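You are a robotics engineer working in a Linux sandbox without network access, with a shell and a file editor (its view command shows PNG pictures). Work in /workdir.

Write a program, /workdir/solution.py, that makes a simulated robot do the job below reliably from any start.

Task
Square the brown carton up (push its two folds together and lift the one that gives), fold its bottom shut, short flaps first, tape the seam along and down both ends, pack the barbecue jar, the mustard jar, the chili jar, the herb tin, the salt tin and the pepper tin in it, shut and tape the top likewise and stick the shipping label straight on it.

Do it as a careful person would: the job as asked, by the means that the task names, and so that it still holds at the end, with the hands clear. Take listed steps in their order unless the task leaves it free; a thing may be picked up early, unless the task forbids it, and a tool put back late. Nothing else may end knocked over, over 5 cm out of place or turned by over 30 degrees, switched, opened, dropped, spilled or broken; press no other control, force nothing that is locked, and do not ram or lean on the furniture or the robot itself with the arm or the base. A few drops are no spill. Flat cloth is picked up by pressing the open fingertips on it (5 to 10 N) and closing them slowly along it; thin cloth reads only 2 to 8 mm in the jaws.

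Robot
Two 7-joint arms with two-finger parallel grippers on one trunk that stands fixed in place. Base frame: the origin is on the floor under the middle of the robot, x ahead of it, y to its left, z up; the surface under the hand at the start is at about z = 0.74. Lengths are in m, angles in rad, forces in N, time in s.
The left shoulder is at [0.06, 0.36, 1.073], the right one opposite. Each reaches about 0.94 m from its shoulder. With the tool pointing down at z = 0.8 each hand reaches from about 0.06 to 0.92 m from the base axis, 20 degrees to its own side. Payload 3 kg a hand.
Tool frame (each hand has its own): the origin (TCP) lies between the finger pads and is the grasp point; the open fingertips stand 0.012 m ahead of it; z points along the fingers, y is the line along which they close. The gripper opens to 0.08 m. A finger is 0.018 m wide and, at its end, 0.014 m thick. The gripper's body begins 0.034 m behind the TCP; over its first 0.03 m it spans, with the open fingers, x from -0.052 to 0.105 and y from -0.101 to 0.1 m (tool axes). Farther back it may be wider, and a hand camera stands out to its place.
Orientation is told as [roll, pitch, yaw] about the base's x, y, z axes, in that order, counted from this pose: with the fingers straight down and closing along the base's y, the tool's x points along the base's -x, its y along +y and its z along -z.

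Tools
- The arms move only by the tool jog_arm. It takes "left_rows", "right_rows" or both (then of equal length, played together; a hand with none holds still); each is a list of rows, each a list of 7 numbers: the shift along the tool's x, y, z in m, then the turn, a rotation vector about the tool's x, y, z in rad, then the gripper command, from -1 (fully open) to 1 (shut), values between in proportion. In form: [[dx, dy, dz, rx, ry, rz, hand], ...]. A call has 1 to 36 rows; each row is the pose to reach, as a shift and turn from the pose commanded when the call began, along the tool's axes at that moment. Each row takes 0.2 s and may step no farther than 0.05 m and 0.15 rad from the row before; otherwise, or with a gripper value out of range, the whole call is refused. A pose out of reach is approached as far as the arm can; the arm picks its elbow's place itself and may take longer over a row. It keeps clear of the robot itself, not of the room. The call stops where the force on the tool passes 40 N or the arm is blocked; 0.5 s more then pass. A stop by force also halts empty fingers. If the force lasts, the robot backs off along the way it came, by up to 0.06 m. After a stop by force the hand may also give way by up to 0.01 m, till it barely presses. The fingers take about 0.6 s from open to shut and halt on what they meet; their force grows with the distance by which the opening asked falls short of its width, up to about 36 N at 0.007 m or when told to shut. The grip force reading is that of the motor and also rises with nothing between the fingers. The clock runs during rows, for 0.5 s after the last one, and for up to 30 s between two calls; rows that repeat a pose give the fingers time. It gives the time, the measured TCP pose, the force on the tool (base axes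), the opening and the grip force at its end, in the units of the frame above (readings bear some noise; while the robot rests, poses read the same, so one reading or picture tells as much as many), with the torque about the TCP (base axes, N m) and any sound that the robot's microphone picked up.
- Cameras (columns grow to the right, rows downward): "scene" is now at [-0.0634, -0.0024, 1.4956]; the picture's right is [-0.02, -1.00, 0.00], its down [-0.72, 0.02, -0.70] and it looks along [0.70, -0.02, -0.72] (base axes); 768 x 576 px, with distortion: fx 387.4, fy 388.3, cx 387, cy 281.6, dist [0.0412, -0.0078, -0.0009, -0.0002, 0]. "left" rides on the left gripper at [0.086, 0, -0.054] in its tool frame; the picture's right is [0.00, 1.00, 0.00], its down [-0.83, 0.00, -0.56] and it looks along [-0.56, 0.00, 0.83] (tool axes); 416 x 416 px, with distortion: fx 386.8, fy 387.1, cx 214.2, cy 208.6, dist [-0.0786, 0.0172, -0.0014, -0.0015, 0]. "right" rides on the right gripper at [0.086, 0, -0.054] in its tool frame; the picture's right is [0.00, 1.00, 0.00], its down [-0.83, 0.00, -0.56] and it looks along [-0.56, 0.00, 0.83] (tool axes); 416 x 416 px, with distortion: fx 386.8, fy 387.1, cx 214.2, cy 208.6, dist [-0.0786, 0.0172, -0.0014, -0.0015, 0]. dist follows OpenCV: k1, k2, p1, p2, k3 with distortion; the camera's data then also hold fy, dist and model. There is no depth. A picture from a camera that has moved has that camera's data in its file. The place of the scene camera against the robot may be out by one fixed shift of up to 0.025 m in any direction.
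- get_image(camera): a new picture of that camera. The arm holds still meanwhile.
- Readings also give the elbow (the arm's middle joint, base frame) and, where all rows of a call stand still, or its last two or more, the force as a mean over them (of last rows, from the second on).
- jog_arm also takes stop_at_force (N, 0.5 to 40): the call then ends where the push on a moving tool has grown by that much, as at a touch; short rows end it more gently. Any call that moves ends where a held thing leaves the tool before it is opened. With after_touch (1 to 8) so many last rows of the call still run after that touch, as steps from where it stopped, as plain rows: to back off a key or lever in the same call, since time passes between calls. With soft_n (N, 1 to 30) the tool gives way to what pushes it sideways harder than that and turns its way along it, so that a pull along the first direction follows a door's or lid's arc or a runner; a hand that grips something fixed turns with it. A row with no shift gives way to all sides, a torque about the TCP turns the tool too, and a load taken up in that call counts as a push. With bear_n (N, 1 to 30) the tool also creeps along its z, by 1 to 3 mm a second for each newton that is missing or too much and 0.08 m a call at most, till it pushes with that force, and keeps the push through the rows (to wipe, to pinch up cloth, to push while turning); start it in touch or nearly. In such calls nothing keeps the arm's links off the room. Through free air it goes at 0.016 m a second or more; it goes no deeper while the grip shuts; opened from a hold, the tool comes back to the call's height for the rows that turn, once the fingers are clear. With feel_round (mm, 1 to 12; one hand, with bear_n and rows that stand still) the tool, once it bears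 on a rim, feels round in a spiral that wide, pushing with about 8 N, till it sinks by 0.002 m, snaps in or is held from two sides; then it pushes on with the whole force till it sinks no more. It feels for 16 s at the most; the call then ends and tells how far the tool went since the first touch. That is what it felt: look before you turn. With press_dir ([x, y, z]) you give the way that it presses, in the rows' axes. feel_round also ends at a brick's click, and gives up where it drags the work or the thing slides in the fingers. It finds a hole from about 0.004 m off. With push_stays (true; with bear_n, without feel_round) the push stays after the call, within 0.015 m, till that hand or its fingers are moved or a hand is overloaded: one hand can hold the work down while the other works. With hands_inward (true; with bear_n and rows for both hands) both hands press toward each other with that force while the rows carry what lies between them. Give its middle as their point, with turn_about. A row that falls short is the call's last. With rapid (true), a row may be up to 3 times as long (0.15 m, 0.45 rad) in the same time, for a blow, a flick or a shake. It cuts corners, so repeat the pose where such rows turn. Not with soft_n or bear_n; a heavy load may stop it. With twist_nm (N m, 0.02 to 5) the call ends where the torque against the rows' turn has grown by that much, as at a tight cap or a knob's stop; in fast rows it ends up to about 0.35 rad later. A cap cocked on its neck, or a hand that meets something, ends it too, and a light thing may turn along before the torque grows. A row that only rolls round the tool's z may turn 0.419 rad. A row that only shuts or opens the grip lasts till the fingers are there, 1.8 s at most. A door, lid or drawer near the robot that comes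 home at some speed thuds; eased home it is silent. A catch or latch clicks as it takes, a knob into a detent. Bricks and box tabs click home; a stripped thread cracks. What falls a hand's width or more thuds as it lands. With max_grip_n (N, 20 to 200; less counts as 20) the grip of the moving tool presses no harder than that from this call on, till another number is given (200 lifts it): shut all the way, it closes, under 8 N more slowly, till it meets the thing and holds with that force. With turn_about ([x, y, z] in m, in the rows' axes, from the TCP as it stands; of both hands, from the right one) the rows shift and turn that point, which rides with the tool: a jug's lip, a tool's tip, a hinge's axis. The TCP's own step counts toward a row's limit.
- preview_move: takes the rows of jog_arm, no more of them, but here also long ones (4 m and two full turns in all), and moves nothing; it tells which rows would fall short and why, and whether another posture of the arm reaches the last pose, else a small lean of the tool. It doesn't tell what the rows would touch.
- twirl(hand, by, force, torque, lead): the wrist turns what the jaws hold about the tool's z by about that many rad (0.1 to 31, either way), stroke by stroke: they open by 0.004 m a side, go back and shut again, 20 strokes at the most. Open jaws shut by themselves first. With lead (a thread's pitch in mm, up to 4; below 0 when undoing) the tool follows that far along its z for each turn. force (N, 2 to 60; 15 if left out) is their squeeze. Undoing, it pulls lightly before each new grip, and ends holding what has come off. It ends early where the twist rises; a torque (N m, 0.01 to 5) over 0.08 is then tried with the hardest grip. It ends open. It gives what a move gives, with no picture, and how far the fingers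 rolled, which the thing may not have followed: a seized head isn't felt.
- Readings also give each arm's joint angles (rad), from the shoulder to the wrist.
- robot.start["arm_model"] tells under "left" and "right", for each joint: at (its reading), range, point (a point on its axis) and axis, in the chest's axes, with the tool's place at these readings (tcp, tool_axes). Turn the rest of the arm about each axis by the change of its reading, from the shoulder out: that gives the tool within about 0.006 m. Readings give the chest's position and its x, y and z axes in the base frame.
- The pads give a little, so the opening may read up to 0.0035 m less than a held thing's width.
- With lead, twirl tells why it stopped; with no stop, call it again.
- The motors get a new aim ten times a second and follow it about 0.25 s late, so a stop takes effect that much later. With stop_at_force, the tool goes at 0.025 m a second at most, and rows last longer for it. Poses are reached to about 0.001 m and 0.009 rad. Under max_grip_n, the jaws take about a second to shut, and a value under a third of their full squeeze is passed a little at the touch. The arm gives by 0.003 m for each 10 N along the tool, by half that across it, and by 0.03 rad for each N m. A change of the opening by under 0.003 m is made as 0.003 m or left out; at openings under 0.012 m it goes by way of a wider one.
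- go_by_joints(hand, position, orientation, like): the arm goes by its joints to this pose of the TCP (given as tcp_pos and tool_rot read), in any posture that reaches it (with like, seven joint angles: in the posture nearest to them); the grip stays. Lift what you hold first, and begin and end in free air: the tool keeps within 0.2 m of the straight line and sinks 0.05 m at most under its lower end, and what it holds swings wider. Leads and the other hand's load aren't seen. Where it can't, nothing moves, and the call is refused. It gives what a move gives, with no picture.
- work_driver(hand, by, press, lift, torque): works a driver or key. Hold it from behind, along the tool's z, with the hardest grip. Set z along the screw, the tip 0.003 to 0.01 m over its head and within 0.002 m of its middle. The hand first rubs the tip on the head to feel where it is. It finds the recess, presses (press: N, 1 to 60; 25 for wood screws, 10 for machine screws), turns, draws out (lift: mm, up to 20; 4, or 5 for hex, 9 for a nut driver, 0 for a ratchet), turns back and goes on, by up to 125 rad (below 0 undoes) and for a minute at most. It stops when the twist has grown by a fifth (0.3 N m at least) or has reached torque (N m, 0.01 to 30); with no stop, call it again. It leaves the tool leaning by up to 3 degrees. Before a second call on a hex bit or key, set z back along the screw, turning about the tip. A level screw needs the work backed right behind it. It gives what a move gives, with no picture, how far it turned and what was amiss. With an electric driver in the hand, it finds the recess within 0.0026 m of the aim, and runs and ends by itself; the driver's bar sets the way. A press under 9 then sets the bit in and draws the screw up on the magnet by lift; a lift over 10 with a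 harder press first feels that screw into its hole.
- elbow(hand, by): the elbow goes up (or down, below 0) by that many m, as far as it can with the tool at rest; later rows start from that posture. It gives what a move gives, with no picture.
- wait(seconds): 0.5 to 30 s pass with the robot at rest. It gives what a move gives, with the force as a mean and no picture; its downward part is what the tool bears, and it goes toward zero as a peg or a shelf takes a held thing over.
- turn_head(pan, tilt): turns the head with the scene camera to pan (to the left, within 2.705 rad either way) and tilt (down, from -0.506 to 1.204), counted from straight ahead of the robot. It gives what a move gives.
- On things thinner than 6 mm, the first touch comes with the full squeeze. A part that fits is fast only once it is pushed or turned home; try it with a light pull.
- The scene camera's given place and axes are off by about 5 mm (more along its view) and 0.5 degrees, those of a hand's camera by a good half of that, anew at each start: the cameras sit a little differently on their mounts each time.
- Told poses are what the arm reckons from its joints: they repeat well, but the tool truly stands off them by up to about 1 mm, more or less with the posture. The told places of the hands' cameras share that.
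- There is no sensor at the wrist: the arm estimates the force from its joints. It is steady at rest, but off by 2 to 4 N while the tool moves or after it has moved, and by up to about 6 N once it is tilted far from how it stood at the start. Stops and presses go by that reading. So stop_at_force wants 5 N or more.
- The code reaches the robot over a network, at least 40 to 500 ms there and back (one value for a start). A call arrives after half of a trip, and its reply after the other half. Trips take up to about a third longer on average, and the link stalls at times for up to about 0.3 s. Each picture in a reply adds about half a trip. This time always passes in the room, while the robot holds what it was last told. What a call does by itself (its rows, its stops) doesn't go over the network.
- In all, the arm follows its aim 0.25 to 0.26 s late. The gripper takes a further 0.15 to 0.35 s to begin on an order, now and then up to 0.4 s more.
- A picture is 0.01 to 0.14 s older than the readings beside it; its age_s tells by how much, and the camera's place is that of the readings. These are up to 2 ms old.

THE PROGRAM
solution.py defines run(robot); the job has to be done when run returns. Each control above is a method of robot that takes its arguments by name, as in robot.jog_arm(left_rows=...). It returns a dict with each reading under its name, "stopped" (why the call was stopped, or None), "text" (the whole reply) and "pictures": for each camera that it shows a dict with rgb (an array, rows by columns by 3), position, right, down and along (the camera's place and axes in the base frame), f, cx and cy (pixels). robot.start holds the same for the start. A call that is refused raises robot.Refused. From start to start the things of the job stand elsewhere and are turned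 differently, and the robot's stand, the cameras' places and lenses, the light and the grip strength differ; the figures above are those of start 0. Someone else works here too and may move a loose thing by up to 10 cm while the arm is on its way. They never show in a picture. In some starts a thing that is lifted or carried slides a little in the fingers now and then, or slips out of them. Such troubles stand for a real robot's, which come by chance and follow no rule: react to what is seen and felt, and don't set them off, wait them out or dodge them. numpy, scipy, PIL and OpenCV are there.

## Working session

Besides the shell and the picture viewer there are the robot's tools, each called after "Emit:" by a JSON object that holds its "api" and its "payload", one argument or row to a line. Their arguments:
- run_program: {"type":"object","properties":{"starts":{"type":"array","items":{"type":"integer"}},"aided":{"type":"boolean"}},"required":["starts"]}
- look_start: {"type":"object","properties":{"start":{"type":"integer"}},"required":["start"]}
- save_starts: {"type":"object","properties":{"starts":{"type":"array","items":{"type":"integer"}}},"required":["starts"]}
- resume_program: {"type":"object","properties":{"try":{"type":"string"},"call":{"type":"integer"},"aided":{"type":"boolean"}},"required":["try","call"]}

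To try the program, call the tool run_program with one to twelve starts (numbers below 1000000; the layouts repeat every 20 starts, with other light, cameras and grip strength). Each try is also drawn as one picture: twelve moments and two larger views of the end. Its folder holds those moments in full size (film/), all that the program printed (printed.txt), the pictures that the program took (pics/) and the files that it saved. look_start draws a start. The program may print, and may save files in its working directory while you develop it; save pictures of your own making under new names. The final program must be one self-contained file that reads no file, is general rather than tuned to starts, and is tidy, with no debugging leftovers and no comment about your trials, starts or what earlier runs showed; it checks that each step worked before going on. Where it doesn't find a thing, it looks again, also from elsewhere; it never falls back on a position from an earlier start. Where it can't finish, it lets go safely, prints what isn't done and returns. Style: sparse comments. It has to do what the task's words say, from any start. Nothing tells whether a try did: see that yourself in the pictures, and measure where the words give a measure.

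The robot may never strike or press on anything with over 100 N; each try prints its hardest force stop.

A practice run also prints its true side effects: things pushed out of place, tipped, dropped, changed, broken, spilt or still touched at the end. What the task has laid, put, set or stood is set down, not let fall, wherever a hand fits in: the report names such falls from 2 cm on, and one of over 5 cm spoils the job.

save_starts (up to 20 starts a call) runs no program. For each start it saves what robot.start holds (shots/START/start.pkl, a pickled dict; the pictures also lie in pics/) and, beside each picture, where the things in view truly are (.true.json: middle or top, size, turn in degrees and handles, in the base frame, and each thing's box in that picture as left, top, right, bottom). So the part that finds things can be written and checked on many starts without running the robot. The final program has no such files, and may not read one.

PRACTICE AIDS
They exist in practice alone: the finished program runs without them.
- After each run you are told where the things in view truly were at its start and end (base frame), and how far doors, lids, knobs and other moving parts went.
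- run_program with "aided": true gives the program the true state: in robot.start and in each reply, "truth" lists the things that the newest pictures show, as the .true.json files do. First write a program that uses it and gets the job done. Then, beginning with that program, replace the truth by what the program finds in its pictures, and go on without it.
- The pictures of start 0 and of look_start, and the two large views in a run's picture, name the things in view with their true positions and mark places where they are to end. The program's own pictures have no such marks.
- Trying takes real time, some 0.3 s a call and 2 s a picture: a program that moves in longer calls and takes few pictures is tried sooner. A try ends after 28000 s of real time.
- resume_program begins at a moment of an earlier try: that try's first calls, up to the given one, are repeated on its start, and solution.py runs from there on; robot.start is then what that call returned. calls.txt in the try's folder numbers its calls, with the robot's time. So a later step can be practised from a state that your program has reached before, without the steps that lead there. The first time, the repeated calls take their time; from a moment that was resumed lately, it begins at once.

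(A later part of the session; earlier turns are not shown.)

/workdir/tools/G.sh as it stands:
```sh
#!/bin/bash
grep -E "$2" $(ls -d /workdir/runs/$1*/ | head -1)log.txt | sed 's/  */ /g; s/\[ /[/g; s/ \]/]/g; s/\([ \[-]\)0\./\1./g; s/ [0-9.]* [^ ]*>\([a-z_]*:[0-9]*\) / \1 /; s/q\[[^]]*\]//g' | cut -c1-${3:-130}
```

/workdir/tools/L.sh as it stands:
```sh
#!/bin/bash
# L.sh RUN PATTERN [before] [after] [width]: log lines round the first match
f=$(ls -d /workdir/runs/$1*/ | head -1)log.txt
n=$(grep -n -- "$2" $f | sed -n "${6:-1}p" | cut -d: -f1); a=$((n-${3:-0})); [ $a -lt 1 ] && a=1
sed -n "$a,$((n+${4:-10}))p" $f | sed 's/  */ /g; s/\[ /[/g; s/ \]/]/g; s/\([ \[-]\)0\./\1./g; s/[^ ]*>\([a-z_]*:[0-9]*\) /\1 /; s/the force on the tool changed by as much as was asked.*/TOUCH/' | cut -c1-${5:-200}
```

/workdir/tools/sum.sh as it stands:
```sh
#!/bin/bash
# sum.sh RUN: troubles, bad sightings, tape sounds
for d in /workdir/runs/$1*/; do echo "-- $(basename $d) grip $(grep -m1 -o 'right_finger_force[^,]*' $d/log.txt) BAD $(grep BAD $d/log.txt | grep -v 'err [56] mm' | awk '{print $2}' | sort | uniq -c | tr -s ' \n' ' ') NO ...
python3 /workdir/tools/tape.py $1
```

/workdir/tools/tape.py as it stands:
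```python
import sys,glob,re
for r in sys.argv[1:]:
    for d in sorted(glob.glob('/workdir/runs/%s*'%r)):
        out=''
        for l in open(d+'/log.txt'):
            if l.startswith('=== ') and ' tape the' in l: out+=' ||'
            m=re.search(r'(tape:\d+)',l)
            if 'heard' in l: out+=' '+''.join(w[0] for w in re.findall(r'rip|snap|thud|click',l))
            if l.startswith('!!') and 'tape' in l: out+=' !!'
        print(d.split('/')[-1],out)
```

Emit:
{"api": "run_program", "payload": {
  "starts": [20,21,23,25,26,28,30,32,35,38],
  "aided": true
}}

```text
start 20: the program ran to its end; ended at 1329 s after 668 calls; force stops 0; side effects: none; picture: runs/072_start20/film.png
truly, at the start (base frame, m): brown carton middle [0.512, 0.084, 0.742], turned -61.0 degrees; barbecue jar middle [0.465, 0.264, 0.777], turned 22.0 degrees; brown carton inside top [0.473, 0.063, 0.828], turned -61.0 degrees; mustard jar middle [0.435, 0.365, 0.777], turned 168.0 degrees; chili jar middle [0.551, 0.351, 0.777], turned -133.0 degrees; herb tin middle [0.716, 0.384, 0.769], turned 56.0 degrees; salt tin middle [0.562, 0.464, 0.769], turned 70.0 degrees; pepper tin middle [0.732, 0.115, 0.769], turned 121.0 degrees; shipping label middle [0.65, -0.486, 0.815], turned -91.0 degrees; brown carton back wall middle [0.594, -0.065, 0.752], turned to 178.0 degrees (shut 90.0, open 0.0); brown carton back bottom flap middle [0.511, -0.11, 0.752], turned to 0.0 degrees (shut 90.0, open 0.0); brown carton left top flap middle [0.575, 0.158, 0.749], turned to 0.0 degrees (shut 90.0, open 0.0); brown carton back top flap middle [0.676, -0.02, 0.752], turned to 0.0 degrees (shut 90.0, open 0.0); brown carton left wall middle [0.496, 0.115, 0.749],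 turned to 2.0 degrees (shut 90.0, open 0.0); brown carton front bottom flap middle [0.43, 0.039, 0.742], turned to 0.0 degrees (shut 90.0, open 0.0); brown carton left bottom flap middle [0.417, 0.072, 0.749], turned to 0.0 degrees (shut 90.0, open 0.0)
truly, at the end (base frame, m): brown carton middle [0.478, 0.086, 0.792], turned 30.0 degrees; shipping label middle [0.547, -0.018, 0.845], turned -59.0 degrees
truly, parts that move: brown carton back wall turns from 90 (shut) to 0 (open) degrees: 178 at the start, 48.1 to 178 on the way, 90.1 at the end; brown carton back bottom flap turns from 90 (shut) to 0 (open) degrees: 0 at the start, -109.6 to 90.3 on the way, 90 at the end; brown carton left top flap turns from 90 (shut) to 0 (open) degrees: 0 at the start, -121.1 to 99.9 on the way, 89.9 at the end; brown carton back top flap turns from 90 (shut) to 0 (open) degrees: 0 at the start, -109.8 to 90.3 on the way, 90.2 at the end; brown carton left wall turns from 90 (shut) to 0 (open) degrees: 2 at the start, 2 to 131.9 on the way, 89.9 at the end; brown carton front bottom flap turns from 90 (shut) to 0 (open) degrees: 0 at the start, -111.2 to 90.3 on the way, 90 at the end; brown carton left bottom flap turns from 90 (shut) to 0 (open) degrees: 0 at the start, -0.1 to 100.1 on the way, 89.7 at the end; brown carton front top flap turns from 90 (shut) to 0 (open) degrees: 0 at the start, -111.9 to 90.3 on the way, 90.2 at the end
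tape the bottom: a move fell short (stopped in row 4 (right hand): the held thing left the tool; the commanded pose is now the measured one)
END take the hands away

start 21: the program ran to its end; ended at 1187 s after 652 calls; force stops 0; side effects: none; picture: runs/072_start21/film.png
truly, at the start (base frame, m): brown carton middle [0.57, 0.038, 0.742], turned -84.0 degrees; barbecue jar middle [0.436, 0.185, 0.777], turned 87.0 degrees; brown carton inside top [0.525, 0.034, 0.828], turned -84.0 degrees; mustard jar middle [0.772, 0.131, 0.777], turned 60.0 degrees; chili jar middle [0.611, 0.214, 0.777], turned -107.0 degrees; herb tin middle [0.473, 0.407, 0.769], turned 137.0 degrees; salt tin middle [0.515, 0.24, 0.769], turned 163.0 degrees; pepper tin middle [0.654, 0.359, 0.769], turned 146.0 degrees; shipping label middle [0.626, -0.569, 0.815], turned -99.0 degrees; brown carton back bottom flap middle [0.493, -0.14, 0.752], turned to 0.0 degrees (shut 90.0, open 0.0); brown carton back wall middle [0.586, -0.131, 0.752], turned to 178.0 degrees (shut 90.0, open 0.0); brown carton front bottom flap middle [0.476, 0.029, 0.742], turned to 0.0 degrees (shut 90.0, open 0.0); brown carton left bottom flap middle [0.477, 0.065, 0.749], turned to 0.0 degrees (shut 90.0, open 0.0); brown carton left wall middle [0.566, 0.073, 0.749], turned to 2.0 degrees (shut 90.0, open 0.0); brown carton back top flap middle [0.679, -0.122, 0.752], turned to 0.0 degrees (shut 90.0, open 0.0); brown carton front top flap middle [0.663, 0.047, 0.742], turned to 0.0 degrees (shut 90.0, open 0.0)
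truly, at the end (base frame, m): brown carton middle [0.501, 0.024, 0.792], turned 29.0 degrees; shipping label middle [0.57, -0.087, 0.845], turned -61.0 degrees
truly, parts that move: brown carton back bottom flap turns from 90 (shut) to 0 (open) degrees: 0 at the start, -108.7 to 90.3 on the way, 90 at the end; brown carton back wall turns from 90 (shut) to 0 (open) degrees: 178 at the start, 47.4 to 178 on the way, 90.2 at the end; brown carton front bottom flap turns from 90 (shut) to 0 (open) degrees: 0 at the start, -111.7 to 90.3 on the way, 90 at the end; brown carton left bottom flap turns from 90 (shut) to 0 (open) degrees: 0 at the start, -0.4 to 102.4 on the way, 89.7 at the end; brown carton left wall turns from 90 (shut) to 0 (open) degrees: 2 at the start, 2 to 132.6 on the way, 89.8 at the end; brown carton back top flap turns from 90 (shut) to 0 (open) degrees: 0 at the start, -109.8 to 90.3 on the way, 90.1 at the end; brown carton front top flap turns from 90 (shut) to 0 (open) degrees: 0 at the start, -111.4 to 90.3 on the way, 90.2 at the end; brown carton left top flap turns from 90 (shut) to 0 (open) degrees: 0 at the start, -122 to 102.4 on the way, 89.9 at the end
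END take the hands away

start 23: the program ran to its end; ended at 1089 s after 630 calls; force stops 0; side effects: none; picture: runs/072_start23/film.png
truly, at the start (base frame, m): brown carton middle [0.585, 0.135, 0.742], turned -90.0 degrees; barbecue jar middle [0.417, 0.307, 0.777], turned 112.0 degrees; brown carton inside top [0.54, 0.135, 0.828], turned -90.0 degrees; mustard jar middle [0.588, 0.349, 0.777], turned -132.0 degrees; chili jar middle [0.678, 0.365, 0.777], turned 127.0 degrees; herb tin middle [0.502, 0.483, 0.769], turned -10.0 degrees; salt tin middle [0.583, 0.492, 0.769], turned 85.0 degrees; pepper tin middle [0.663, 0.483, 0.769], turned -163.0 degrees; shipping label middle [0.66, -0.41, 0.815], turned -90.0 degrees; brown carton back wall middle [0.585, -0.035, 0.752], turned to 178.0 degrees (shut 90.0, open 0.0); brown carton back bottom flap middle [0.491, -0.035, 0.752], turned to 0.0 degrees (shut 90.0, open 0.0); brown carton back top flap middle [0.679, -0.035, 0.752], turned to 0.0 degrees (shut 90.0, open 0.0); brown carton left bottom flap middle [0.495, 0.17, 0.749], turned to 0.0 degrees (shut 90.0, open 0.0); brown carton front bottom flap middle [0.491, 0.135, 0.742], turned to 0.0 degrees (shut 90.0, open 0.0); brown carton left wall middle [0.585, 0.17, 0.749], turned to 2.0 degrees (shut 90.0, open 0.0); brown carton front top flap middle [0.679, 0.135, 0.742], turned to 0.0 degrees (shut 90.0, open 0.0)
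truly, at the end (base frame, m): brown carton middle [0.506, 0.099, 0.792], turned 26.0 degrees; shipping label middle [0.566, -0.011, 0.845], turned -64.0 degrees
truly, parts that move: brown carton back wall turns from 90 (shut) to 0 (open) degrees: 178 at the start, 48.3 to 178 on the way, 92.3 at the end; brown carton back bottom flap turns from 90 (shut) to 0 (open) degrees: 0 at the start, -108.9 to 90.3 on the way, 90 at the end; brown carton back top flap turns from 90 (shut) to 0 (open) degrees: 0 at the start, -109.2 to 90.3 on the way, 90.2 at the end; brown carton left bottom flap turns from 90 (shut) to 0 (open) degrees: 0 at the start, 0 to 100.5 on the way, 89.7 at the end; brown carton front bottom flap turns from 90 (shut) to 0 (open) degrees: 0 at the start, -112 to 90.3 on the way, 90 at the end; brown carton left wall turns from 90 (shut) to 0 (open) degrees: 2 at the start, 2 to 131.7 on the way, 87.7 at the end; brown carton front top flap turns from 90 (shut) to 0 (open) degrees: 0 at the start, -112.5 to 90.3 on the way, 90.2 at the end; brown carton right bottom flap turns from 90 (shut) to 0 (open) degrees: -0 at the start, -0.1 to 99.8 on the way, 89.7 at the end
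pack the barbecue jar: the barbecue jar has moved
END take the hands away

start 25: the program ran to its end; ended at 1204 s after 643 calls; force stops 0; side effects: none; picture: runs/072_start25/film.png
truly, at the start (base frame, m): brown carton middle [0.485, -0.015, 0.742], turned -90.0 degrees; barbecue jar middle [0.557, 0.36, 0.777], turned 21.0 degrees; brown carton inside top [0.44, -0.015, 0.828], turned -90.0 degrees; mustard jar middle [0.566, 0.267, 0.777], turned -2.0 degrees; chili jar middle [0.673, 0.063, 0.777], turned 95.0 degrees; herb tin middle [0.639, 0.19, 0.769], turned -44.0 degrees; salt tin middle [0.486, 0.218, 0.769], turned -149.0 degrees; pepper tin middle [0.64, 0.307, 0.769], turned 97.0 degrees; shipping label middle [0.56, -0.56, 0.815], turned -90.0 degrees; brown carton back wall middle [0.485, -0.185, 0.752], turned to 178.0 degrees (shut 90.0, open 0.0); brown carton back top flap middle [0.579, -0.185, 0.752], turned to 0.0 degrees (shut 90.0, open 0.0); brown carton back bottom flap middle [0.391, -0.185, 0.752], turned to 0.0 degrees (shut 90.0, open 0.0); brown carton front top flap middle [0.579, -0.015, 0.742], turned to 0.0 degrees (shut 90.0, open 0.0); brown carton left wall middle [0.485, 0.02, 0.749], turned to 2.0 degrees (shut 90.0, open 0.0); brown carton left top flap middle [0.575, 0.02, 0.749], turned to 0.0 degrees (shut 90.0, open 0.0); brown carton front bottom flap middle [0.391, -0.015, 0.742], turned to 0.0 degrees (shut 90.0, open 0.0)
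truly, at the end (base frame, m): brown carton middle [0.472, 0.011, 0.792], turned 32.0 degrees; shipping label middle [0.546, -0.092, 0.845], turned -58.0 degrees; red tape gun middle [0.484, -0.409, 0.769], turned 10.0 degrees
truly, parts that move: brown carton back wall turns from 90 (shut) to 0 (open) degrees: 178 at the start, 47.5 to 178 on the way, 92.2 at the end; brown carton back top flap turns from 90 (shut) to 0 (open) degrees: 0 at the start, -109.8 to 90.3 on the way, 90.2 at the end; brown carton back bottom flap turns from 90 (shut) to 0 (open) degrees: 0 at the start, -110.5 to 90.3 on the way, 90 at the end; brown carton front top flap turns from 90 (shut) to 0 (open) degrees: 0 at the start, -112 to 90.3 on the way, 90.2 at the end; brown carton left wall turns from 90 (shut) to 0 (open) degrees: 2 at the start, 2 to 132.5 on the way, 87.8 at the end; brown carton left top flap turns from 90 (shut) to 0 (open) degrees: 0 at the start, -123.2 to 102.6 on the way, 89.9 at the end; brown carton front bottom flap turns from 90 (shut) to 0 (open) degrees: 0 at the start, -111.2 to 90.3 on the way, 90 at the end; brown carton left bottom flap turns from 90 (shut) to 0 (open) degrees: 0 at the start, 0 to 100.5 on the way, 89.7 at the end
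END take the hands away

start 26: the program ran to its end; ended at 1180 s after 627 calls; force stops 0; side effects: none; picture: runs/072_start26/film.png
truly, at the start (base frame, m): barbecue jar middle [0.647, 0.296, 0.777], turned -136.0 degrees; brown carton inside top [0.633, 0.006, 0.828], turned -98.0 degrees; mustard jar middle [0.597, 0.207, 0.777], turned -13.0 degrees; chili jar middle [0.825, 0.217, 0.777], turned 161.0 degrees; herb tin middle [0.637, 0.394, 0.769], turned -154.0 degrees; salt tin middle [0.496, 0.239, 0.769], turned -9.0 degrees; pepper tin middle [0.733, 0.369, 0.769], turned -159.0 degrees; shipping label middle [0.583, -0.546, 0.815], turned -60.0 degrees; brown carton back bottom flap middle [0.559, -0.155, 0.752], turned to 0.0 degrees (shut 90.0, open 0.0); brown carton right bottom flap middle [0.558, -0.19, 0.745], turned to -0.0 degrees (shut 90.0, open 0.0); brown carton back wall middle [0.652, -0.168, 0.752], turned to 178.0 degrees (shut 90.0, open 0.0); brown carton front bottom flap middle [0.584, 0.013, 0.742], turned to 0.0 degrees (shut 90.0, open 0.0); brown carton left bottom flap middle [0.593, 0.048, 0.749], turned to 0.0 degrees (shut 90.0, open 0.0); brown carton back top flap middle [0.745, -0.182, 0.752], turned to 0.0 degrees (shut 90.0, open 0.0); brown carton left wall middle [0.682, 0.034, 0.749], turned to 2.0 degrees (shut 90.0, open 0.0); red tape gun middle [0.651, -0.372, 0.769], turned 0.0 degrees
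truly, at the end (base frame, m): brown carton middle [0.543, 0.053, 0.792], turned 23.0 degrees; shipping label middle [0.602, -0.063, 0.845], turned -67.0 degrees
truly, parts that move: brown carton back bottom flap turns from 90 (shut) to 0 (open) degrees: 0 at the start, -109.6 to 90.3 on the way, 90 at the end; brown carton right bottom flap turns from 90 (shut) to 0 (open) degrees: -0 at the start, -0.3 to 99.7 on the way, 89.7 at the end; brown carton back wall turns from 90 (shut) to 0 (open) degrees: 178 at the start, 47.3 to 178 on the way, 92.1 at the end; brown carton front bottom flap turns from 90 (shut) to 0 (open) degrees: 0 at the start, -111.3 to 90.3 on the way, 90 at the end; brown carton left bottom flap turns from 90 (shut) to 0 (open) degrees: 0 at the start, -0.1 to 101.5 on the way, 89.7 at the end; brown carton back top flap turns from 90 (shut) to 0 (open) degrees: 0 at the start, -110.7 to 90.3 on the way, 90.1 at the end; brown carton left wall turns from 90 (shut) to 0 (open) degrees: 2 at the start, 2 to 132.7 on the way, 87.9 at the end; brown carton left top flap turns from 90 (shut) to 0 (open) degrees: 0 at the start, -121.9 to 103 on the way, 89.9 at the end
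END take the hands away

start 28: the program ran to its end; ended at 1170 s after 682 calls; force stops 0; side effects: none; picture: runs/072_start28/film.png
truly, at the start (base frame, m): barbecue jar middle [0.366, 0.253, 0.777], turned 128.0 degrees; brown carton inside top [0.412, -0.031, 0.828], turned -79.0 degrees; mustard jar middle [0.423, 0.34, 0.777], turned -105.0 degrees; chili jar middle [0.671, -0.009, 0.777], turned 131.0 degrees; herb tin middle [0.561, 0.23, 0.769], turned 112.0 degrees; salt tin middle [0.477, 0.199, 0.769], turned 140.0 degrees; pepper tin middle [0.637, 0.271, 0.769], turned 90.0 degrees; shipping label middle [0.498, -0.589, 0.815], turned -74.0 degrees; brown carton back top flap middle [0.58, -0.171, 0.752], turned to 0.0 degrees (shut 90.0, open 0.0); brown carton back wall middle [0.488, -0.189, 0.752], turned to 178.0 degrees (shut 90.0, open 0.0); brown carton front top flap middle [0.548, -0.005, 0.742], turned to 0.0 degrees (shut 90.0, open 0.0); brown carton left top flap middle [0.537, 0.029, 0.749], turned to 0.0 degrees (shut 90.0, open 0.0); brown carton back bottom flap middle [0.396, -0.207, 0.752], turned to 0.0 degrees (shut 90.0, open 0.0); red tape gun middle [0.548, -0.378, 0.769], turned 12.0 degrees; leaflet middle [0.863, -0.087, 0.873], turned -85.0 degrees; brown carton left wall middle [0.449, 0.012, 0.749], turned to 2.0 degrees (shut 90.0, open 0.0)
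truly, at the end (base frame, m): brown carton middle [0.466, 0.009, 0.792], turned 32.0 degrees; shipping label middle [0.534, -0.098, 0.845], turned -57.0 degrees; label feeder middle [0.523, -0.582, 0.777], turned -74.0 degrees
truly, parts that move: brown carton back top flap turns from 90 (shut) to 0 (open) degrees: 0 at the start, -110.7 to 90.3 on the way, 90.2 at the end; brown carton back wall turns from 90 (shut) to 0 (open) degrees: 178 at the start, 46.8 to 178 on the way, 92.3 at the end; brown carton front top flap turns from 90 (shut) to 0 (open) degrees: 0 at the start, -110.5 to 90.3 on the way, 90.2 at the end; brown carton left top flap turns from 90 (shut) to 0 (open) degrees: 0 at the start, -121.7 to 102.3 on the way, 89.9 at the end; brown carton back bottom flap turns from 90 (shut) to 0 (open) degrees: 0 at the start, -111.1 to 90.3 on the way, 90 at the end; brown carton left wall turns from 90 (shut) to 0 (open) degrees: 2 at the start, 2 to 133.2 on the way, 87.7 at the end; brown carton left bottom flap turns from 90 (shut) to 0 (open) degrees: 0 at the start, 0 to 100.5 on the way, 89.7 at the end; brown carton front bottom flap turns from 90 (shut) to 0 (open) degrees: 0 at the start, -111.1 to 90.3 on the way, 90 at the end
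clear the work place: the chili jar has moved
END take the hands away

start 30: the program ran to its end; ended at 554 s after 259 calls; force stops 2, the hardest at 46 N; side effects: none; picture: runs/072_start30/film.png
truly, at the start (base frame, m): brown carton middle [0.585, 0.085, 0.742], turned -90.0 degrees; barbecue jar middle [0.595, 0.448, 0.777], turned 152.0 degrees; brown carton inside top [0.54, 0.085, 0.828], turned -90.0 degrees; mustard jar middle [0.58, 0.275, 0.777], turned -69.0 degrees; chili jar middle [0.697, 0.26, 0.777], turned -79.0 degrees; herb tin middle [0.433, 0.273, 0.769], turned 62.0 degrees; salt tin middle [0.523, 0.354, 0.769], turned -112.0 degrees; pepper tin middle [0.748, 0.397, 0.769], turned 5.0 degrees; shipping label middle [0.66, -0.46, 0.815], turned -90.0 degrees; brown carton back bottom flap middle [0.491, -0.085, 0.752], turned to 0.0 degrees (shut 90.0, open 0.0); brown carton right bottom flap middle [0.495, -0.12, 0.745], turned to -0.0 degrees (shut 90.0, open 0.0); brown carton back wall middle [0.585, -0.085, 0.752], turned to 178.0 degrees (shut 90.0, open 0.0); brown carton front bottom flap middle [0.491, 0.085, 0.742], turned to 0.0 degrees (shut 90.0, open 0.0); brown carton left bottom flap middle [0.495, 0.12, 0.749], turned to 0.0 degrees (shut 90.0, open 0.0); brown carton back top flap middle [0.679, -0.085, 0.752], turned to 0.0 degrees (shut 90.0, open 0.0); brown carton left wall middle [0.585, 0.12, 0.749], turned to 2.0 degrees (shut 90.0, open 0.0)
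truly, at the end (base frame, m): brown carton middle [0.539, 0.032, 0.876], turned -154.0 degrees; barbecue jar middle [0.595, 0.448, 0.777], turned 152.0 degrees; brown carton inside top [0.578, -0.046, 0.921], turned -154.0 degrees; mustard jar middle [0.655, 0.362, 0.777], turned -70.0 degrees; chili jar middle [0.744, 0.292, 0.777], turned -75.0 degrees; herb tin middle [0.444, 0.472, 0.769], turned 62.0 degrees; salt tin middle [0.465, 0.372, 0.769], turned -110.0 degrees; pepper tin middle [0.748, 0.397, 0.769], turned 5.0 degrees; shipping label middle [0.66, -0.46, 0.815], turned -90.0 degrees; brown carton back bottom flap middle [0.607, -0.13, 0.97], turned to -2.2 degrees (shut 90.0, open 0.0); brown carton front bottom flap middle [0.523, 0.066, 0.947], turned to -62.7 degrees (shut 90.0, open 0.0); brown carton right bottom flap middle [0.498, -0.087, 0.944], turned to 60.8 degrees (shut 90.0, open 0.0); brown carton left bottom flap middle [0.648, -0.009, 0.944], turned to 60.6 degrees (shut 90.0, open 0.0); brown carton back wall middle [0.606, -0.129, 0.876], turned to 93.7 degrees (shut 90.0, open 0.0); brown carton right wall middle [0.463, -0.102, 0.876], turned to 86.3 degrees (shut 90.0, open 0.0); brown carton left wall middle [0.682, 0.005, 0.876], turned to 86.3 degrees (shut 90.0, open 0.0)
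truly, parts that move: brown carton back bottom flap turns from 90 (shut) to 0 (open) degrees: 0 at the start, -111.2 to 54.4 on the way, -2.2 at the end; brown carton right bottom flap turns from 90 (shut) to 0 (open) degrees: -0 at the start, -0.2 to 102.1 on the way, 60.8 at the end; brown carton back wall turns from 90 (shut) to 0 (open) degrees: 178 at the start, 47.1 to 178 on the way, 93.7 at the end; brown carton front bottom flap turns from 90 (shut) to 0 (open) degrees: 0 at the start, -110.6 to 0.1 on the way, -62.7 at the end; brown carton left bottom flap turns from 90 (shut) to 0 (open) degrees: 0 at the start, -0.1 to 101.2 on the way, 60.6 at the end; brown carton back top flap turns from 90 (shut) to 0 (open) degrees: 0 at the start, 0 to 0.7 on the way, 0.2 at the end; brown carton left wall turns from 90 (shut) to 0 (open) degrees: 2 at the start, 2 to 132.9 on the way, 86.3 at the end; brown carton left top flap turns from 90 (shut) to 0 (open) degrees: 0 at the start, 0 to 0 on the way, -0 at the end
fold the bottom shut: the flaps aren't folded
fold the bottom shut: a move fell short (stopped in row 29 (right hand): the force on the tool passed its limit at 46 N (the readings are from after t
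fold the bottom shut: the flaps aren't out of the way
fold the bottom shut: a move fell short (stopped in row 20 (right hand): the force on the tool passed its limit at 41 N (the readings are from after t
FAILED in fold the bottom shut Trouble('gave up')

start 32: the program ran to its end; ended at 1093 s after 648 calls; force stops 0; side effects: none; picture: runs/072_start32/film.png
truly, at the start (base frame, m): brown carton middle [0.478, -0.029, 0.742], turned -83.0 degrees; barbecue jar middle [0.399, 0.165, 0.777], turned -96.0 degrees; brown carton inside top [0.434, -0.035, 0.828], turned -83.0 degrees; mustard jar middle [0.573, 0.185, 0.777], turned 144.0 degrees; chili jar middle [0.7, 0.163, 0.777], turned 31.0 degrees; herb tin middle [0.477, 0.249, 0.769], turned -91.0 degrees; salt tin middle [0.397, 0.329, 0.769], turned -130.0 degrees; pepper tin middle [0.691, 0.295, 0.769], turned 125.0 degrees; shipping label middle [0.642, -0.609, 0.815], turned -66.0 degrees; brown carton back top flap middle [0.594, -0.185, 0.752], turned to 0.0 degrees (shut 90.0, open 0.0); brown carton back wall middle [0.5, -0.198, 0.752], turned to 178.0 degrees (shut 90.0, open 0.0); red tape gun middle [0.589, -0.385, 0.769], turned 1.0 degrees; brown carton back bottom flap middle [0.407, -0.21, 0.752], turned to 0.0 degrees (shut 90.0, open 0.0); brown carton front top flap middle [0.571, -0.017, 0.742], turned to 0.0 degrees (shut 90.0, open 0.0); brown carton left wall middle [0.474, 0.006, 0.749], turned to 2.0 degrees (shut 90.0, open 0.0); brown carton left top flap middle [0.563, 0.017, 0.749], turned to 0.0 degrees (shut 90.0, open 0.0)
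truly, at the end (base frame, m): brown carton middle [0.469, 0.009, 0.792], turned 32.0 degrees; shipping label middle [0.542, -0.096, 0.845], turned -57.0 degrees
truly, parts that move: brown carton back top flap turns from 90 (shut) to 0 (open) degrees: 0 at the start, -109.8 to 90.3 on the way, 90.2 at the end; brown carton back wall turns from 90 (shut) to 0 (open) degrees: 178 at the start, 46.9 to 178 on the way, 91.4 at the end; brown carton back bottom flap turns from 90 (shut) to 0 (open) degrees: 0 at the start, -109.2 to 90.3 on the way, 90 at the end; brown carton front top flap turns from 90 (shut) to 0 (open) degrees: 0 at the start, -111.1 to 90.3 on the way, 90.2 at the end; brown carton left wall turns from 90 (shut) to 0 (open) degrees: 2 at the start, 2 to 133.1 on the way, 88.6 at the end; brown carton left top flap turns from 90 (shut) to 0 (open) degrees: 0 at the start, -122 to 101.8 on the way, 89.9 at the end; brown carton left bottom flap turns from 90 (shut) to 0 (open) degrees: 0 at the start, -0.1 to 100.2 on the way, 89.7 at the end; brown carton front bottom flap turns from 90 (shut) to 0 (open) degrees: 0 at the start, -111.1 to 90.3 on the way, 90 at the end
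clear the work place: the mustard jar has moved
END take the hands away

start 35: the program ran to its end; ended at 1106 s after 665 calls; force stops 0; side effects: none; picture: runs/072_start35/film.png
truly, at the start (base frame, m): brown carton middle [0.45, 0.113, 0.742], turned -84.0 degrees; barbecue jar middle [0.386, 0.314, 0.777], turned 117.0 degrees; brown carton inside top [0.406, 0.108, 0.828], turned -84.0 degrees; mustard jar middle [0.487, 0.381, 0.777], turned -77.0 degrees; chili jar middle [0.571, 0.316, 0.777], turned -29.0 degrees; herb tin middle [0.531, 0.475, 0.769], turned 168.0 degrees; salt tin middle [0.379, 0.494, 0.769], turned 159.0 degrees; pepper tin middle [0.655, 0.199, 0.769], turned 164.0 degrees; shipping label middle [0.54, -0.457, 0.815], turned -98.0 degrees; brown carton back top flap middle [0.56, -0.047, 0.752], turned to 0.0 degrees (shut 90.0, open 0.0); brown carton back wall middle [0.467, -0.056, 0.752], turned to 178.0 degrees (shut 90.0, open 0.0); brown carton back bottom flap middle [0.374, -0.065, 0.752], turned to 0.0 degrees (shut 90.0, open 0.0); brown carton front top flap middle [0.543, 0.122, 0.742], turned to 0.0 degrees (shut 90.0, open 0.0); red tape gun middle [0.553, -0.244, 0.769], turned 13.0 degrees; brown carton left top flap middle [0.536, 0.157, 0.749], turned to 0.0 degrees (shut 90.0, open 0.0); brown carton left wall middle [0.447, 0.148, 0.749], turned to 2.0 degrees (shut 90.0, open 0.0)
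truly, at the end (base frame, m): brown carton middle [0.472, 0.095, 0.792], turned 30.0 degrees; shipping label middle [0.538, -0.013, 0.845], turned -60.0 degrees; label feeder middle [0.566, -0.461, 0.777], turned -98.0 degrees
truly, parts that move: brown carton back top flap turns from 90 (shut) to 0 (open) degrees: 0 at the start, -108.5 to 90.3 on the way, 90.2 at the end; brown carton back wall turns from 90 (shut) to 0 (open) degrees: 178 at the start, 48.5 to 178 on the way, 92.2 at the end; brown carton back bottom flap turns from 90 (shut) to 0 (open) degrees: 0 at the start, -109.3 to 90.3 on the way, 90 at the end; brown carton front top flap turns from 90 (shut) to 0 (open) degrees: 0 at the start, -112.2 to 90.3 on the way, 90.2 at the end; brown carton left top flap turns from 90 (shut) to 0 (open) degrees: 0 at the start, -121.3 to 101.5 on the way, 89.9 at the end; brown carton left wall turns from 90 (shut) to 0 (open) degrees: 2 at the start, 2 to 131.5 on the way, 87.8 at the end; brown carton left bottom flap turns from 90 (shut) to 0 (open) degrees: 0 at the start, -0.4 to 102.2 on the way, 89.7 at the end; brown carton front bottom flap turns from 90 (shut) to 0 (open) degrees: 0 at the start, -111 to 90.3 on the way, 90 at the end
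END take the hands away

start 38: the program ran to its end; ended at 1072 s after 646 calls; force stops 0; side effects: none; picture: runs/072_start38/film.png
truly, at the start (base frame, m): brown carton middle [0.485, 0.135, 0.742], turned -90.0 degrees; barbecue jar middle [0.471, 0.29, 0.777], turned 82.0 degrees; brown carton inside top [0.44, 0.135, 0.828], turned -90.0 degrees; mustard jar middle [0.656, 0.334, 0.777], turned 21.0 degrees; chili jar middle [0.376, 0.293, 0.777], turned -163.0 degrees; herb tin middle [0.318, 0.417, 0.769], turned 98.0 degrees; salt tin middle [0.459, 0.506, 0.769], turned 30.0 degrees; pepper tin middle [0.622, 0.474, 0.769], turned 116.0 degrees; shipping label middle [0.56, -0.41, 0.815], turned -90.0 degrees; brown carton back bottom flap middle [0.391, -0.035, 0.752], turned to 0.0 degrees (shut 90.0, open 0.0); brown carton back wall middle [0.485, -0.035, 0.752], turned to 178.0 degrees (shut 90.0, open 0.0); brown carton front bottom flap middle [0.391, 0.135, 0.742], turned to 0.0 degrees (shut 90.0, open 0.0); brown carton left bottom flap middle [0.395, 0.17, 0.749], turned to 0.0 degrees (shut 90.0, open 0.0); brown carton left wall middle [0.485, 0.17, 0.749], turned to 2.0 degrees (shut 90.0, open 0.0); brown carton back top flap middle [0.579, -0.035, 0.752], turned to 0.0 degrees (shut 90.0, open 0.0); brown carton front top flap middle [0.579, 0.135, 0.742], turned to 0.0 degrees (shut 90.0, open 0.0)
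truly, at the end (base frame, m): brown carton middle [0.47, 0.092, 0.792], turned 30.0 degrees; shipping label middle [0.539, -0.019, 0.845], turned -60.0 degrees
truly, parts that move: brown carton back bottom flap turns from 90 (shut) to 0 (open) degrees: 0 at the start, -110.8 to 90.3 on the way, 90 at the end; brown carton back wall turns from 90 (shut) to 0 (open) degrees: 178 at the start, 47.6 to 178 on the way, 92.3 at the end; brown carton front bottom flap turns from 90 (shut) to 0 (open) degrees: 0 at the start, -111.8 to 90.3 on the way, 90 at the end; brown carton left bottom flap turns from 90 (shut) to 0 (open) degrees: 0 at the start, 0 to 102.6 on the way, 89.7 at the end; brown carton left wall turns from 90 (shut) to 0 (open) degrees: 2 at the start, 2 to 132.4 on the way, 87.7 at the end; brown carton back top flap turns from 90 (shut) to 0 (open) degrees: 0 at the start, -109.7 to 90.3 on the way, 90.2 at the end; brown carton front top flap turns from 90 (shut) to 0 (open) degrees: 0 at the start, -111.3 to 90.3 on the way, 90.2 at the end; brown carton left top flap turns from 90 (shut) to 0 (open) degrees: 0 at the start, -122.5 to 102.3 on the way, 89.9 at the end
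END take the hands away
```

```bash
cd /workdir
tools/sum.sh 072; tools/L.sh 072_start30 "=== 4" 0 110 200 | grep "see\|!!\|fold_long\|===" | sed 's/q\[[^]]*\]//g' | cut -c1-150 | head -34
```

```text
-- 072_start20 grip  BAD  1 item  NONE  1 label  reseat 0
-- 072_start21 grip  BAD  NONE  1 label  reseat 0
-- 072_start23 grip  BAD  1 flat 1 item  NONE  1 label  reseat 0
-- 072_start25 grip  BAD  NONE  1 label  reseat 0
-- 072_start26 grip  BAD  NONE  1 label  reseat 0
-- 072_start28 grip  BAD  1 box 1 item  NONE  2 item 1 label  reseat 0
-- 072_start30 grip  BAD  4 box  NONE  reseat 0
-- 072_start32 grip  BAD  1 item  NONE  1 label  reseat 0
-- 072_start35 grip  BAD  NONE  1 label  reseat 0
-- 072_start38 grip  BAD  NONE  1 label  reseat 0
072_start20  || !! r r r r rr rr rr r r r s || r r r r r rr rr rr r r r srsrsrsr s
072_start21  || r r r r rr rr rr r r r s || r r r r r rr rr rr r r rsr srs
072_start23  || r r rr r rr rr rr r r s || r r r r rr rr r r r r sr s
072_start25  || r r r r rr rr rr r r r s || r r r r rr rr r r r r r rsr srs
072_start26  || r r r r r rr rr rr r r r s || r r r r rr rr r r r r r srsrs
072_start28  || r r rr r rr rr rr r r r s || r r r r rr rr rr r r r s
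072_start30 
072_start32  || r r r r rr rr rr r r s || r r rr r rr rr rr r r rsr srs
072_start35  || r r r r rr rr rr r r r s || r r r r rr rr r r r r r s
072_start38  || r r r r rr rr rr r r r s || r r r r r rr rr rr r r r s
=== 4 turn the carton to the work place (after call 136)
 see box [.543 .001 90.55] S0.87 .87 err 0 mm .5 deg [. . -3. .] | 
 see box [.543 -. 27.131] S0.89 .89 err 2 mm .1 deg [-1. -. . -.] | 
=== 5 fold the bottom shut (after call 152)
 see box [.543 . 27.102] S0.88 .88 err 2 mm .1 deg [-1. -. . -1.] | 
 see box [.542 .001 27.138] S0.88 .88 err 1 mm .1 deg [-59. -59. . -1.] | bbf=-59.6 fbf=-60.6
 see box [.542 .001 27.677] S0.86 .86 err 2 mm -.3 deg [-59. -60. 54. 43.] | bbf=-59.5 fbf=-60.5 lbf=60.1 rbf=60.7
 178 372.1 fold_long:1324 | l [.491 .075 1.034] F[1 -1 1] w0.0580  | r [.629 -.224 1.023] F[2 1 0] w0.0000 
 179 374.7 fold_long:1324 | r [.63 -.223 1.022] F[0 1 0] w0.0000 
 180 376.8 fold_long:1324 | l [.491 .02 1.033] F[2 -1 2] w0.0580  | r [.63 -.17 1.022] F[0 0 -1] w0.0000 
 181 378.3 fold_long:1325 | l [.492 .019 .989] F[1 -1 2] w0.0580  | r [.63 -.169 .951] F[1 1 -1] w0.0000 
 182 382.3 fold_long:1326 | l [.492 .021 .93] F[-1 -1 5] w0.0210 
 183 389.1 fold_long:1327 | r [.56 -.034 .945] F[2 -3 4] w0.0000 
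 184 391.7 fold_long:1328 | l [.454 .17 .954] F[-2 0 1] w0.0000 
 185 398.5 fold_long:1329 | l [.525 .034 .945] F[-2 -1 5] w0.0000 
 186 424.5 fold_long:1330 | l [.525 .034 .945] F[-2 -1 5] w0.0000  | r [.559 -.033 .943] F[0 2 -1] w0.0000 
 187 428.1 fold_long:1331 | l [.505 .072 .992] F[-1 -1 1] w0.0000  | r [.579 -.071 .991] F[-1 3 -3] w0.0000 
 see box [.513 .043 27.483] L0.42 S0.38 .84 err 10 mm -.5 deg BAD [-57. -31. 90. 90.] | bbf=-30.2 bw=95.6 fbf=-60.1 lbf=60.5 lw=84.4 rbf=60.7 rw=84.4
 see box [.514 .043 27.725] L0.72 S0.72 .71 err 10 mm -.3 deg BAD [-58. -31. 90. 90.] | bbf=-30.2 bw=95.6 fbf=-60.1 lbf=60.5 lw=84.4 rbf=60.7 rw=84.4
!! fold the bottom shut: the flaps aren't folded
 see box [.514 .043 27.761] L0.71 S0.74 .73 err 10 mm -.2 deg BAD [-58. -31. 90. 90.] | bbf=-30.2 bw=95.6 fbf=-60.1 lbf=60.5 lw=84.4 rbf=60.7 rw=84.4
 see box [.514 .042 28.275] L0.87 S0.69 .69 err 10 mm .3 deg BAD [-61. -61. 90. 90.] | bbf=-60.9 bw=96.6 fbf=-63.6 lbf=60.5 lw=83.4 rbf=60.6 rw=83.4
 214 474.2 fold_long:1324 | l [.463 .117 1.033] F[0 1 3] w0.0575  | r [.606 -.183 1.02] F[1 0 -1] w0.0000 
 215 475.6 fold_long:1324 | l [.464 .06 1.034] F[0 0 0] w0.0575  | r [.604 -.126 1.02] F[0 -1 0] w0.0000 
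 216 477.1 fold_long:1325 | l [.464 .06 .989] F[1 -2 1] w0.0575  | r [.605 -.126 .95] F[1 2 2] w0.0000 
 217 481.1 fold_long:1326 | l [.464 .062 .93] F[2 -2 6] w0.0217 
 218 488.0 fold_long:1327 | r [.536 .005 .965] F[2 -4 8] w0.0063  >> stopped in row 29 (right hand): the force on the tool passed its limit at 46 N (t
!! fold the bottom shut: a move fell short (stopped in row 29 (right hand): the force on the tool passed its limit at 46 N (the readings are from afte
 see box [.495 .082 26.233] L0.65 S0.63 .86 err 2 mm -.8 deg [-62. 4. 90. 35.] | bbf=4.3 fbf=-63.4 lbf=60.8 rbf=65.1
 see box [.495 .082 26.495] S0.81 .81 err 2 mm -.5 deg [-61. 3. 90. 28.] | bbf=4.3 fbf=-63.4 lbf=60.8 rbf=65.1
 see box [.541 .016 25.227] L0.61 S0.63 .73 err 6 mm .2 deg BAD [-61. -6. 90. 35.] | bbf=-4.8 bw=93.6 fbf=-62.8 lbf=60.8 lw=86.4 rbf=61 rw=86.4
 see box [.54 .016 25.006] S0.75 .75 err 6 mm .0 deg BAD [-61. -6. 90. 44.] | bbf=-4.8 bw=93.6 fbf=-62.8 lbf=60.8 lw=86.4 rbf=61 rw=86.4
!! fold the bottom shut: the flaps aren't out of the way
 see box [.54 .016 24.975] L0.89 S0.75 .73 err 6 mm -.0 deg BAD [-61. -6. 90. 46.] | bbf=-4.8 bw=93.6 fbf=-62.8 lbf=60.8 lw=86.4 rbf=61 rw=86.4
```

```bash
cd /workdir && tools/G.sh 067_start17 "fold_long" 130 | sed -n 5,14p; for s in 20 21 23 25 26 28 30 32 35 38; do echo -n "$s: "; tools/G.sh 072_start$s "fold_long:132[67]" 130 | sed 's/.*F\[/[/; s/ w.*//' | tr '\n' ' ';  tools/L.sh 072_start$s "=== 5" 0 45 100 | grep "see box" | sed -n '3,4p' | sed 's/ [SL][0-9].*//; s/see box//' | tr '\n' ' '; echo; done
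```

```text
 494 fold_long:1298 | l [.489 .034 .849] F[4 4 5] w0.0778 
 497 fold_long:1299 | r [.583 -.133 .893] F[1 -1 -1] w0.0000 
 500 fold_long:1299 | r [.568 -.106 .912] F[2 -2 0] w0.0000 
 503 fold_long:1299 | r [.551 -.079 .912] F[1 -2 1] w0.0000 
 506 fold_long:1299 | r [.538 -.056 .893] F[2 -1 3] w0.0000 
 509 fold_long:1299 | r [.532 -.045 .875] F[2 -6 5] w0.0000 
 512 fold_long:1299 | r [.529 -.041 .862] F[2 -4 6] w0.0000 
 515 fold_long:1300 | l [.413 .157 .866] F[0 2 0] w0.0000 
 516 fold_long:1301 | l [.491 .024 .861] F[0 6 4] w0.0000 
 517 fold_long:1302 | l [.491 .024 .86] F[0 5 3] w0.0000  | r [.528 -.039 .862] F[1 -1 5] w0.0000 
20: [0 0 6] [2 -6 8] [0 0 7] [2 -5 8]   [.521 .013 30.83]   [.52 .017 30.2] 
21: [0 -2 5] [2 -3 7] [-1 -3 5] [3 -2 6]   [.545 -.055 27.977]   [.543 -.051 27.182] 
23: [-3 0 5] [0 -4 5] [-2 -1 4] [0 -5 6]   [.542 .019 27.253]   [.541 .021 27.045] 
25: [0 0 6] [2 -5 3] [-2 0 8] [2 -3 2]   [.519 -.056 32.655]   [.514 -.049 32.258] 
26: [0 1 6] [3 -4 6] [1 0 6] [3 -4 6]   [.571 -.028 24.209]   [.57 -.024 23.674] 
28: [2 -2 6] [1 -3 6] [0 -2 7] [3 -3 6]   [.515 -.061 33.448]   [.511 -.055 33.503] 
30: [-1 -1 5] [2 -3 4] [2 -2 6] [2 -4 8]   [.542 .001 27.677]   [.513 .043 27.483] 
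32: [-2 0 5] [5 -4 4] [-1 0 4] [3 -4 5]   [.518 -.062 32.357]   [.515 -.058 32.229] 
35: [0 2 6] [2 -5 7] [0 0 5] [1 -5 8]   [.518 .021 31.61]   [.516 .025 31.199] 
38: [-2 1 8] [0 -4 8] [-4 1 6] [0 -6 6]   [.518 .016 30.678]   [.513 .022 30.705] 
```

```bash
cd /workdir && wc -l src/*.py
```

```text
  110 src/00_base.py
  206 src/10_bot.py
  114 src/20_poses.py
  176 src/28_view.py
   52 src/29_shapes.py
   94 src/30_eyes.py
  103 src/35_tape.py
  687 src/40_job.py
    9 src/90_run.py
  151 src/99_dev.py
 1702 total
```

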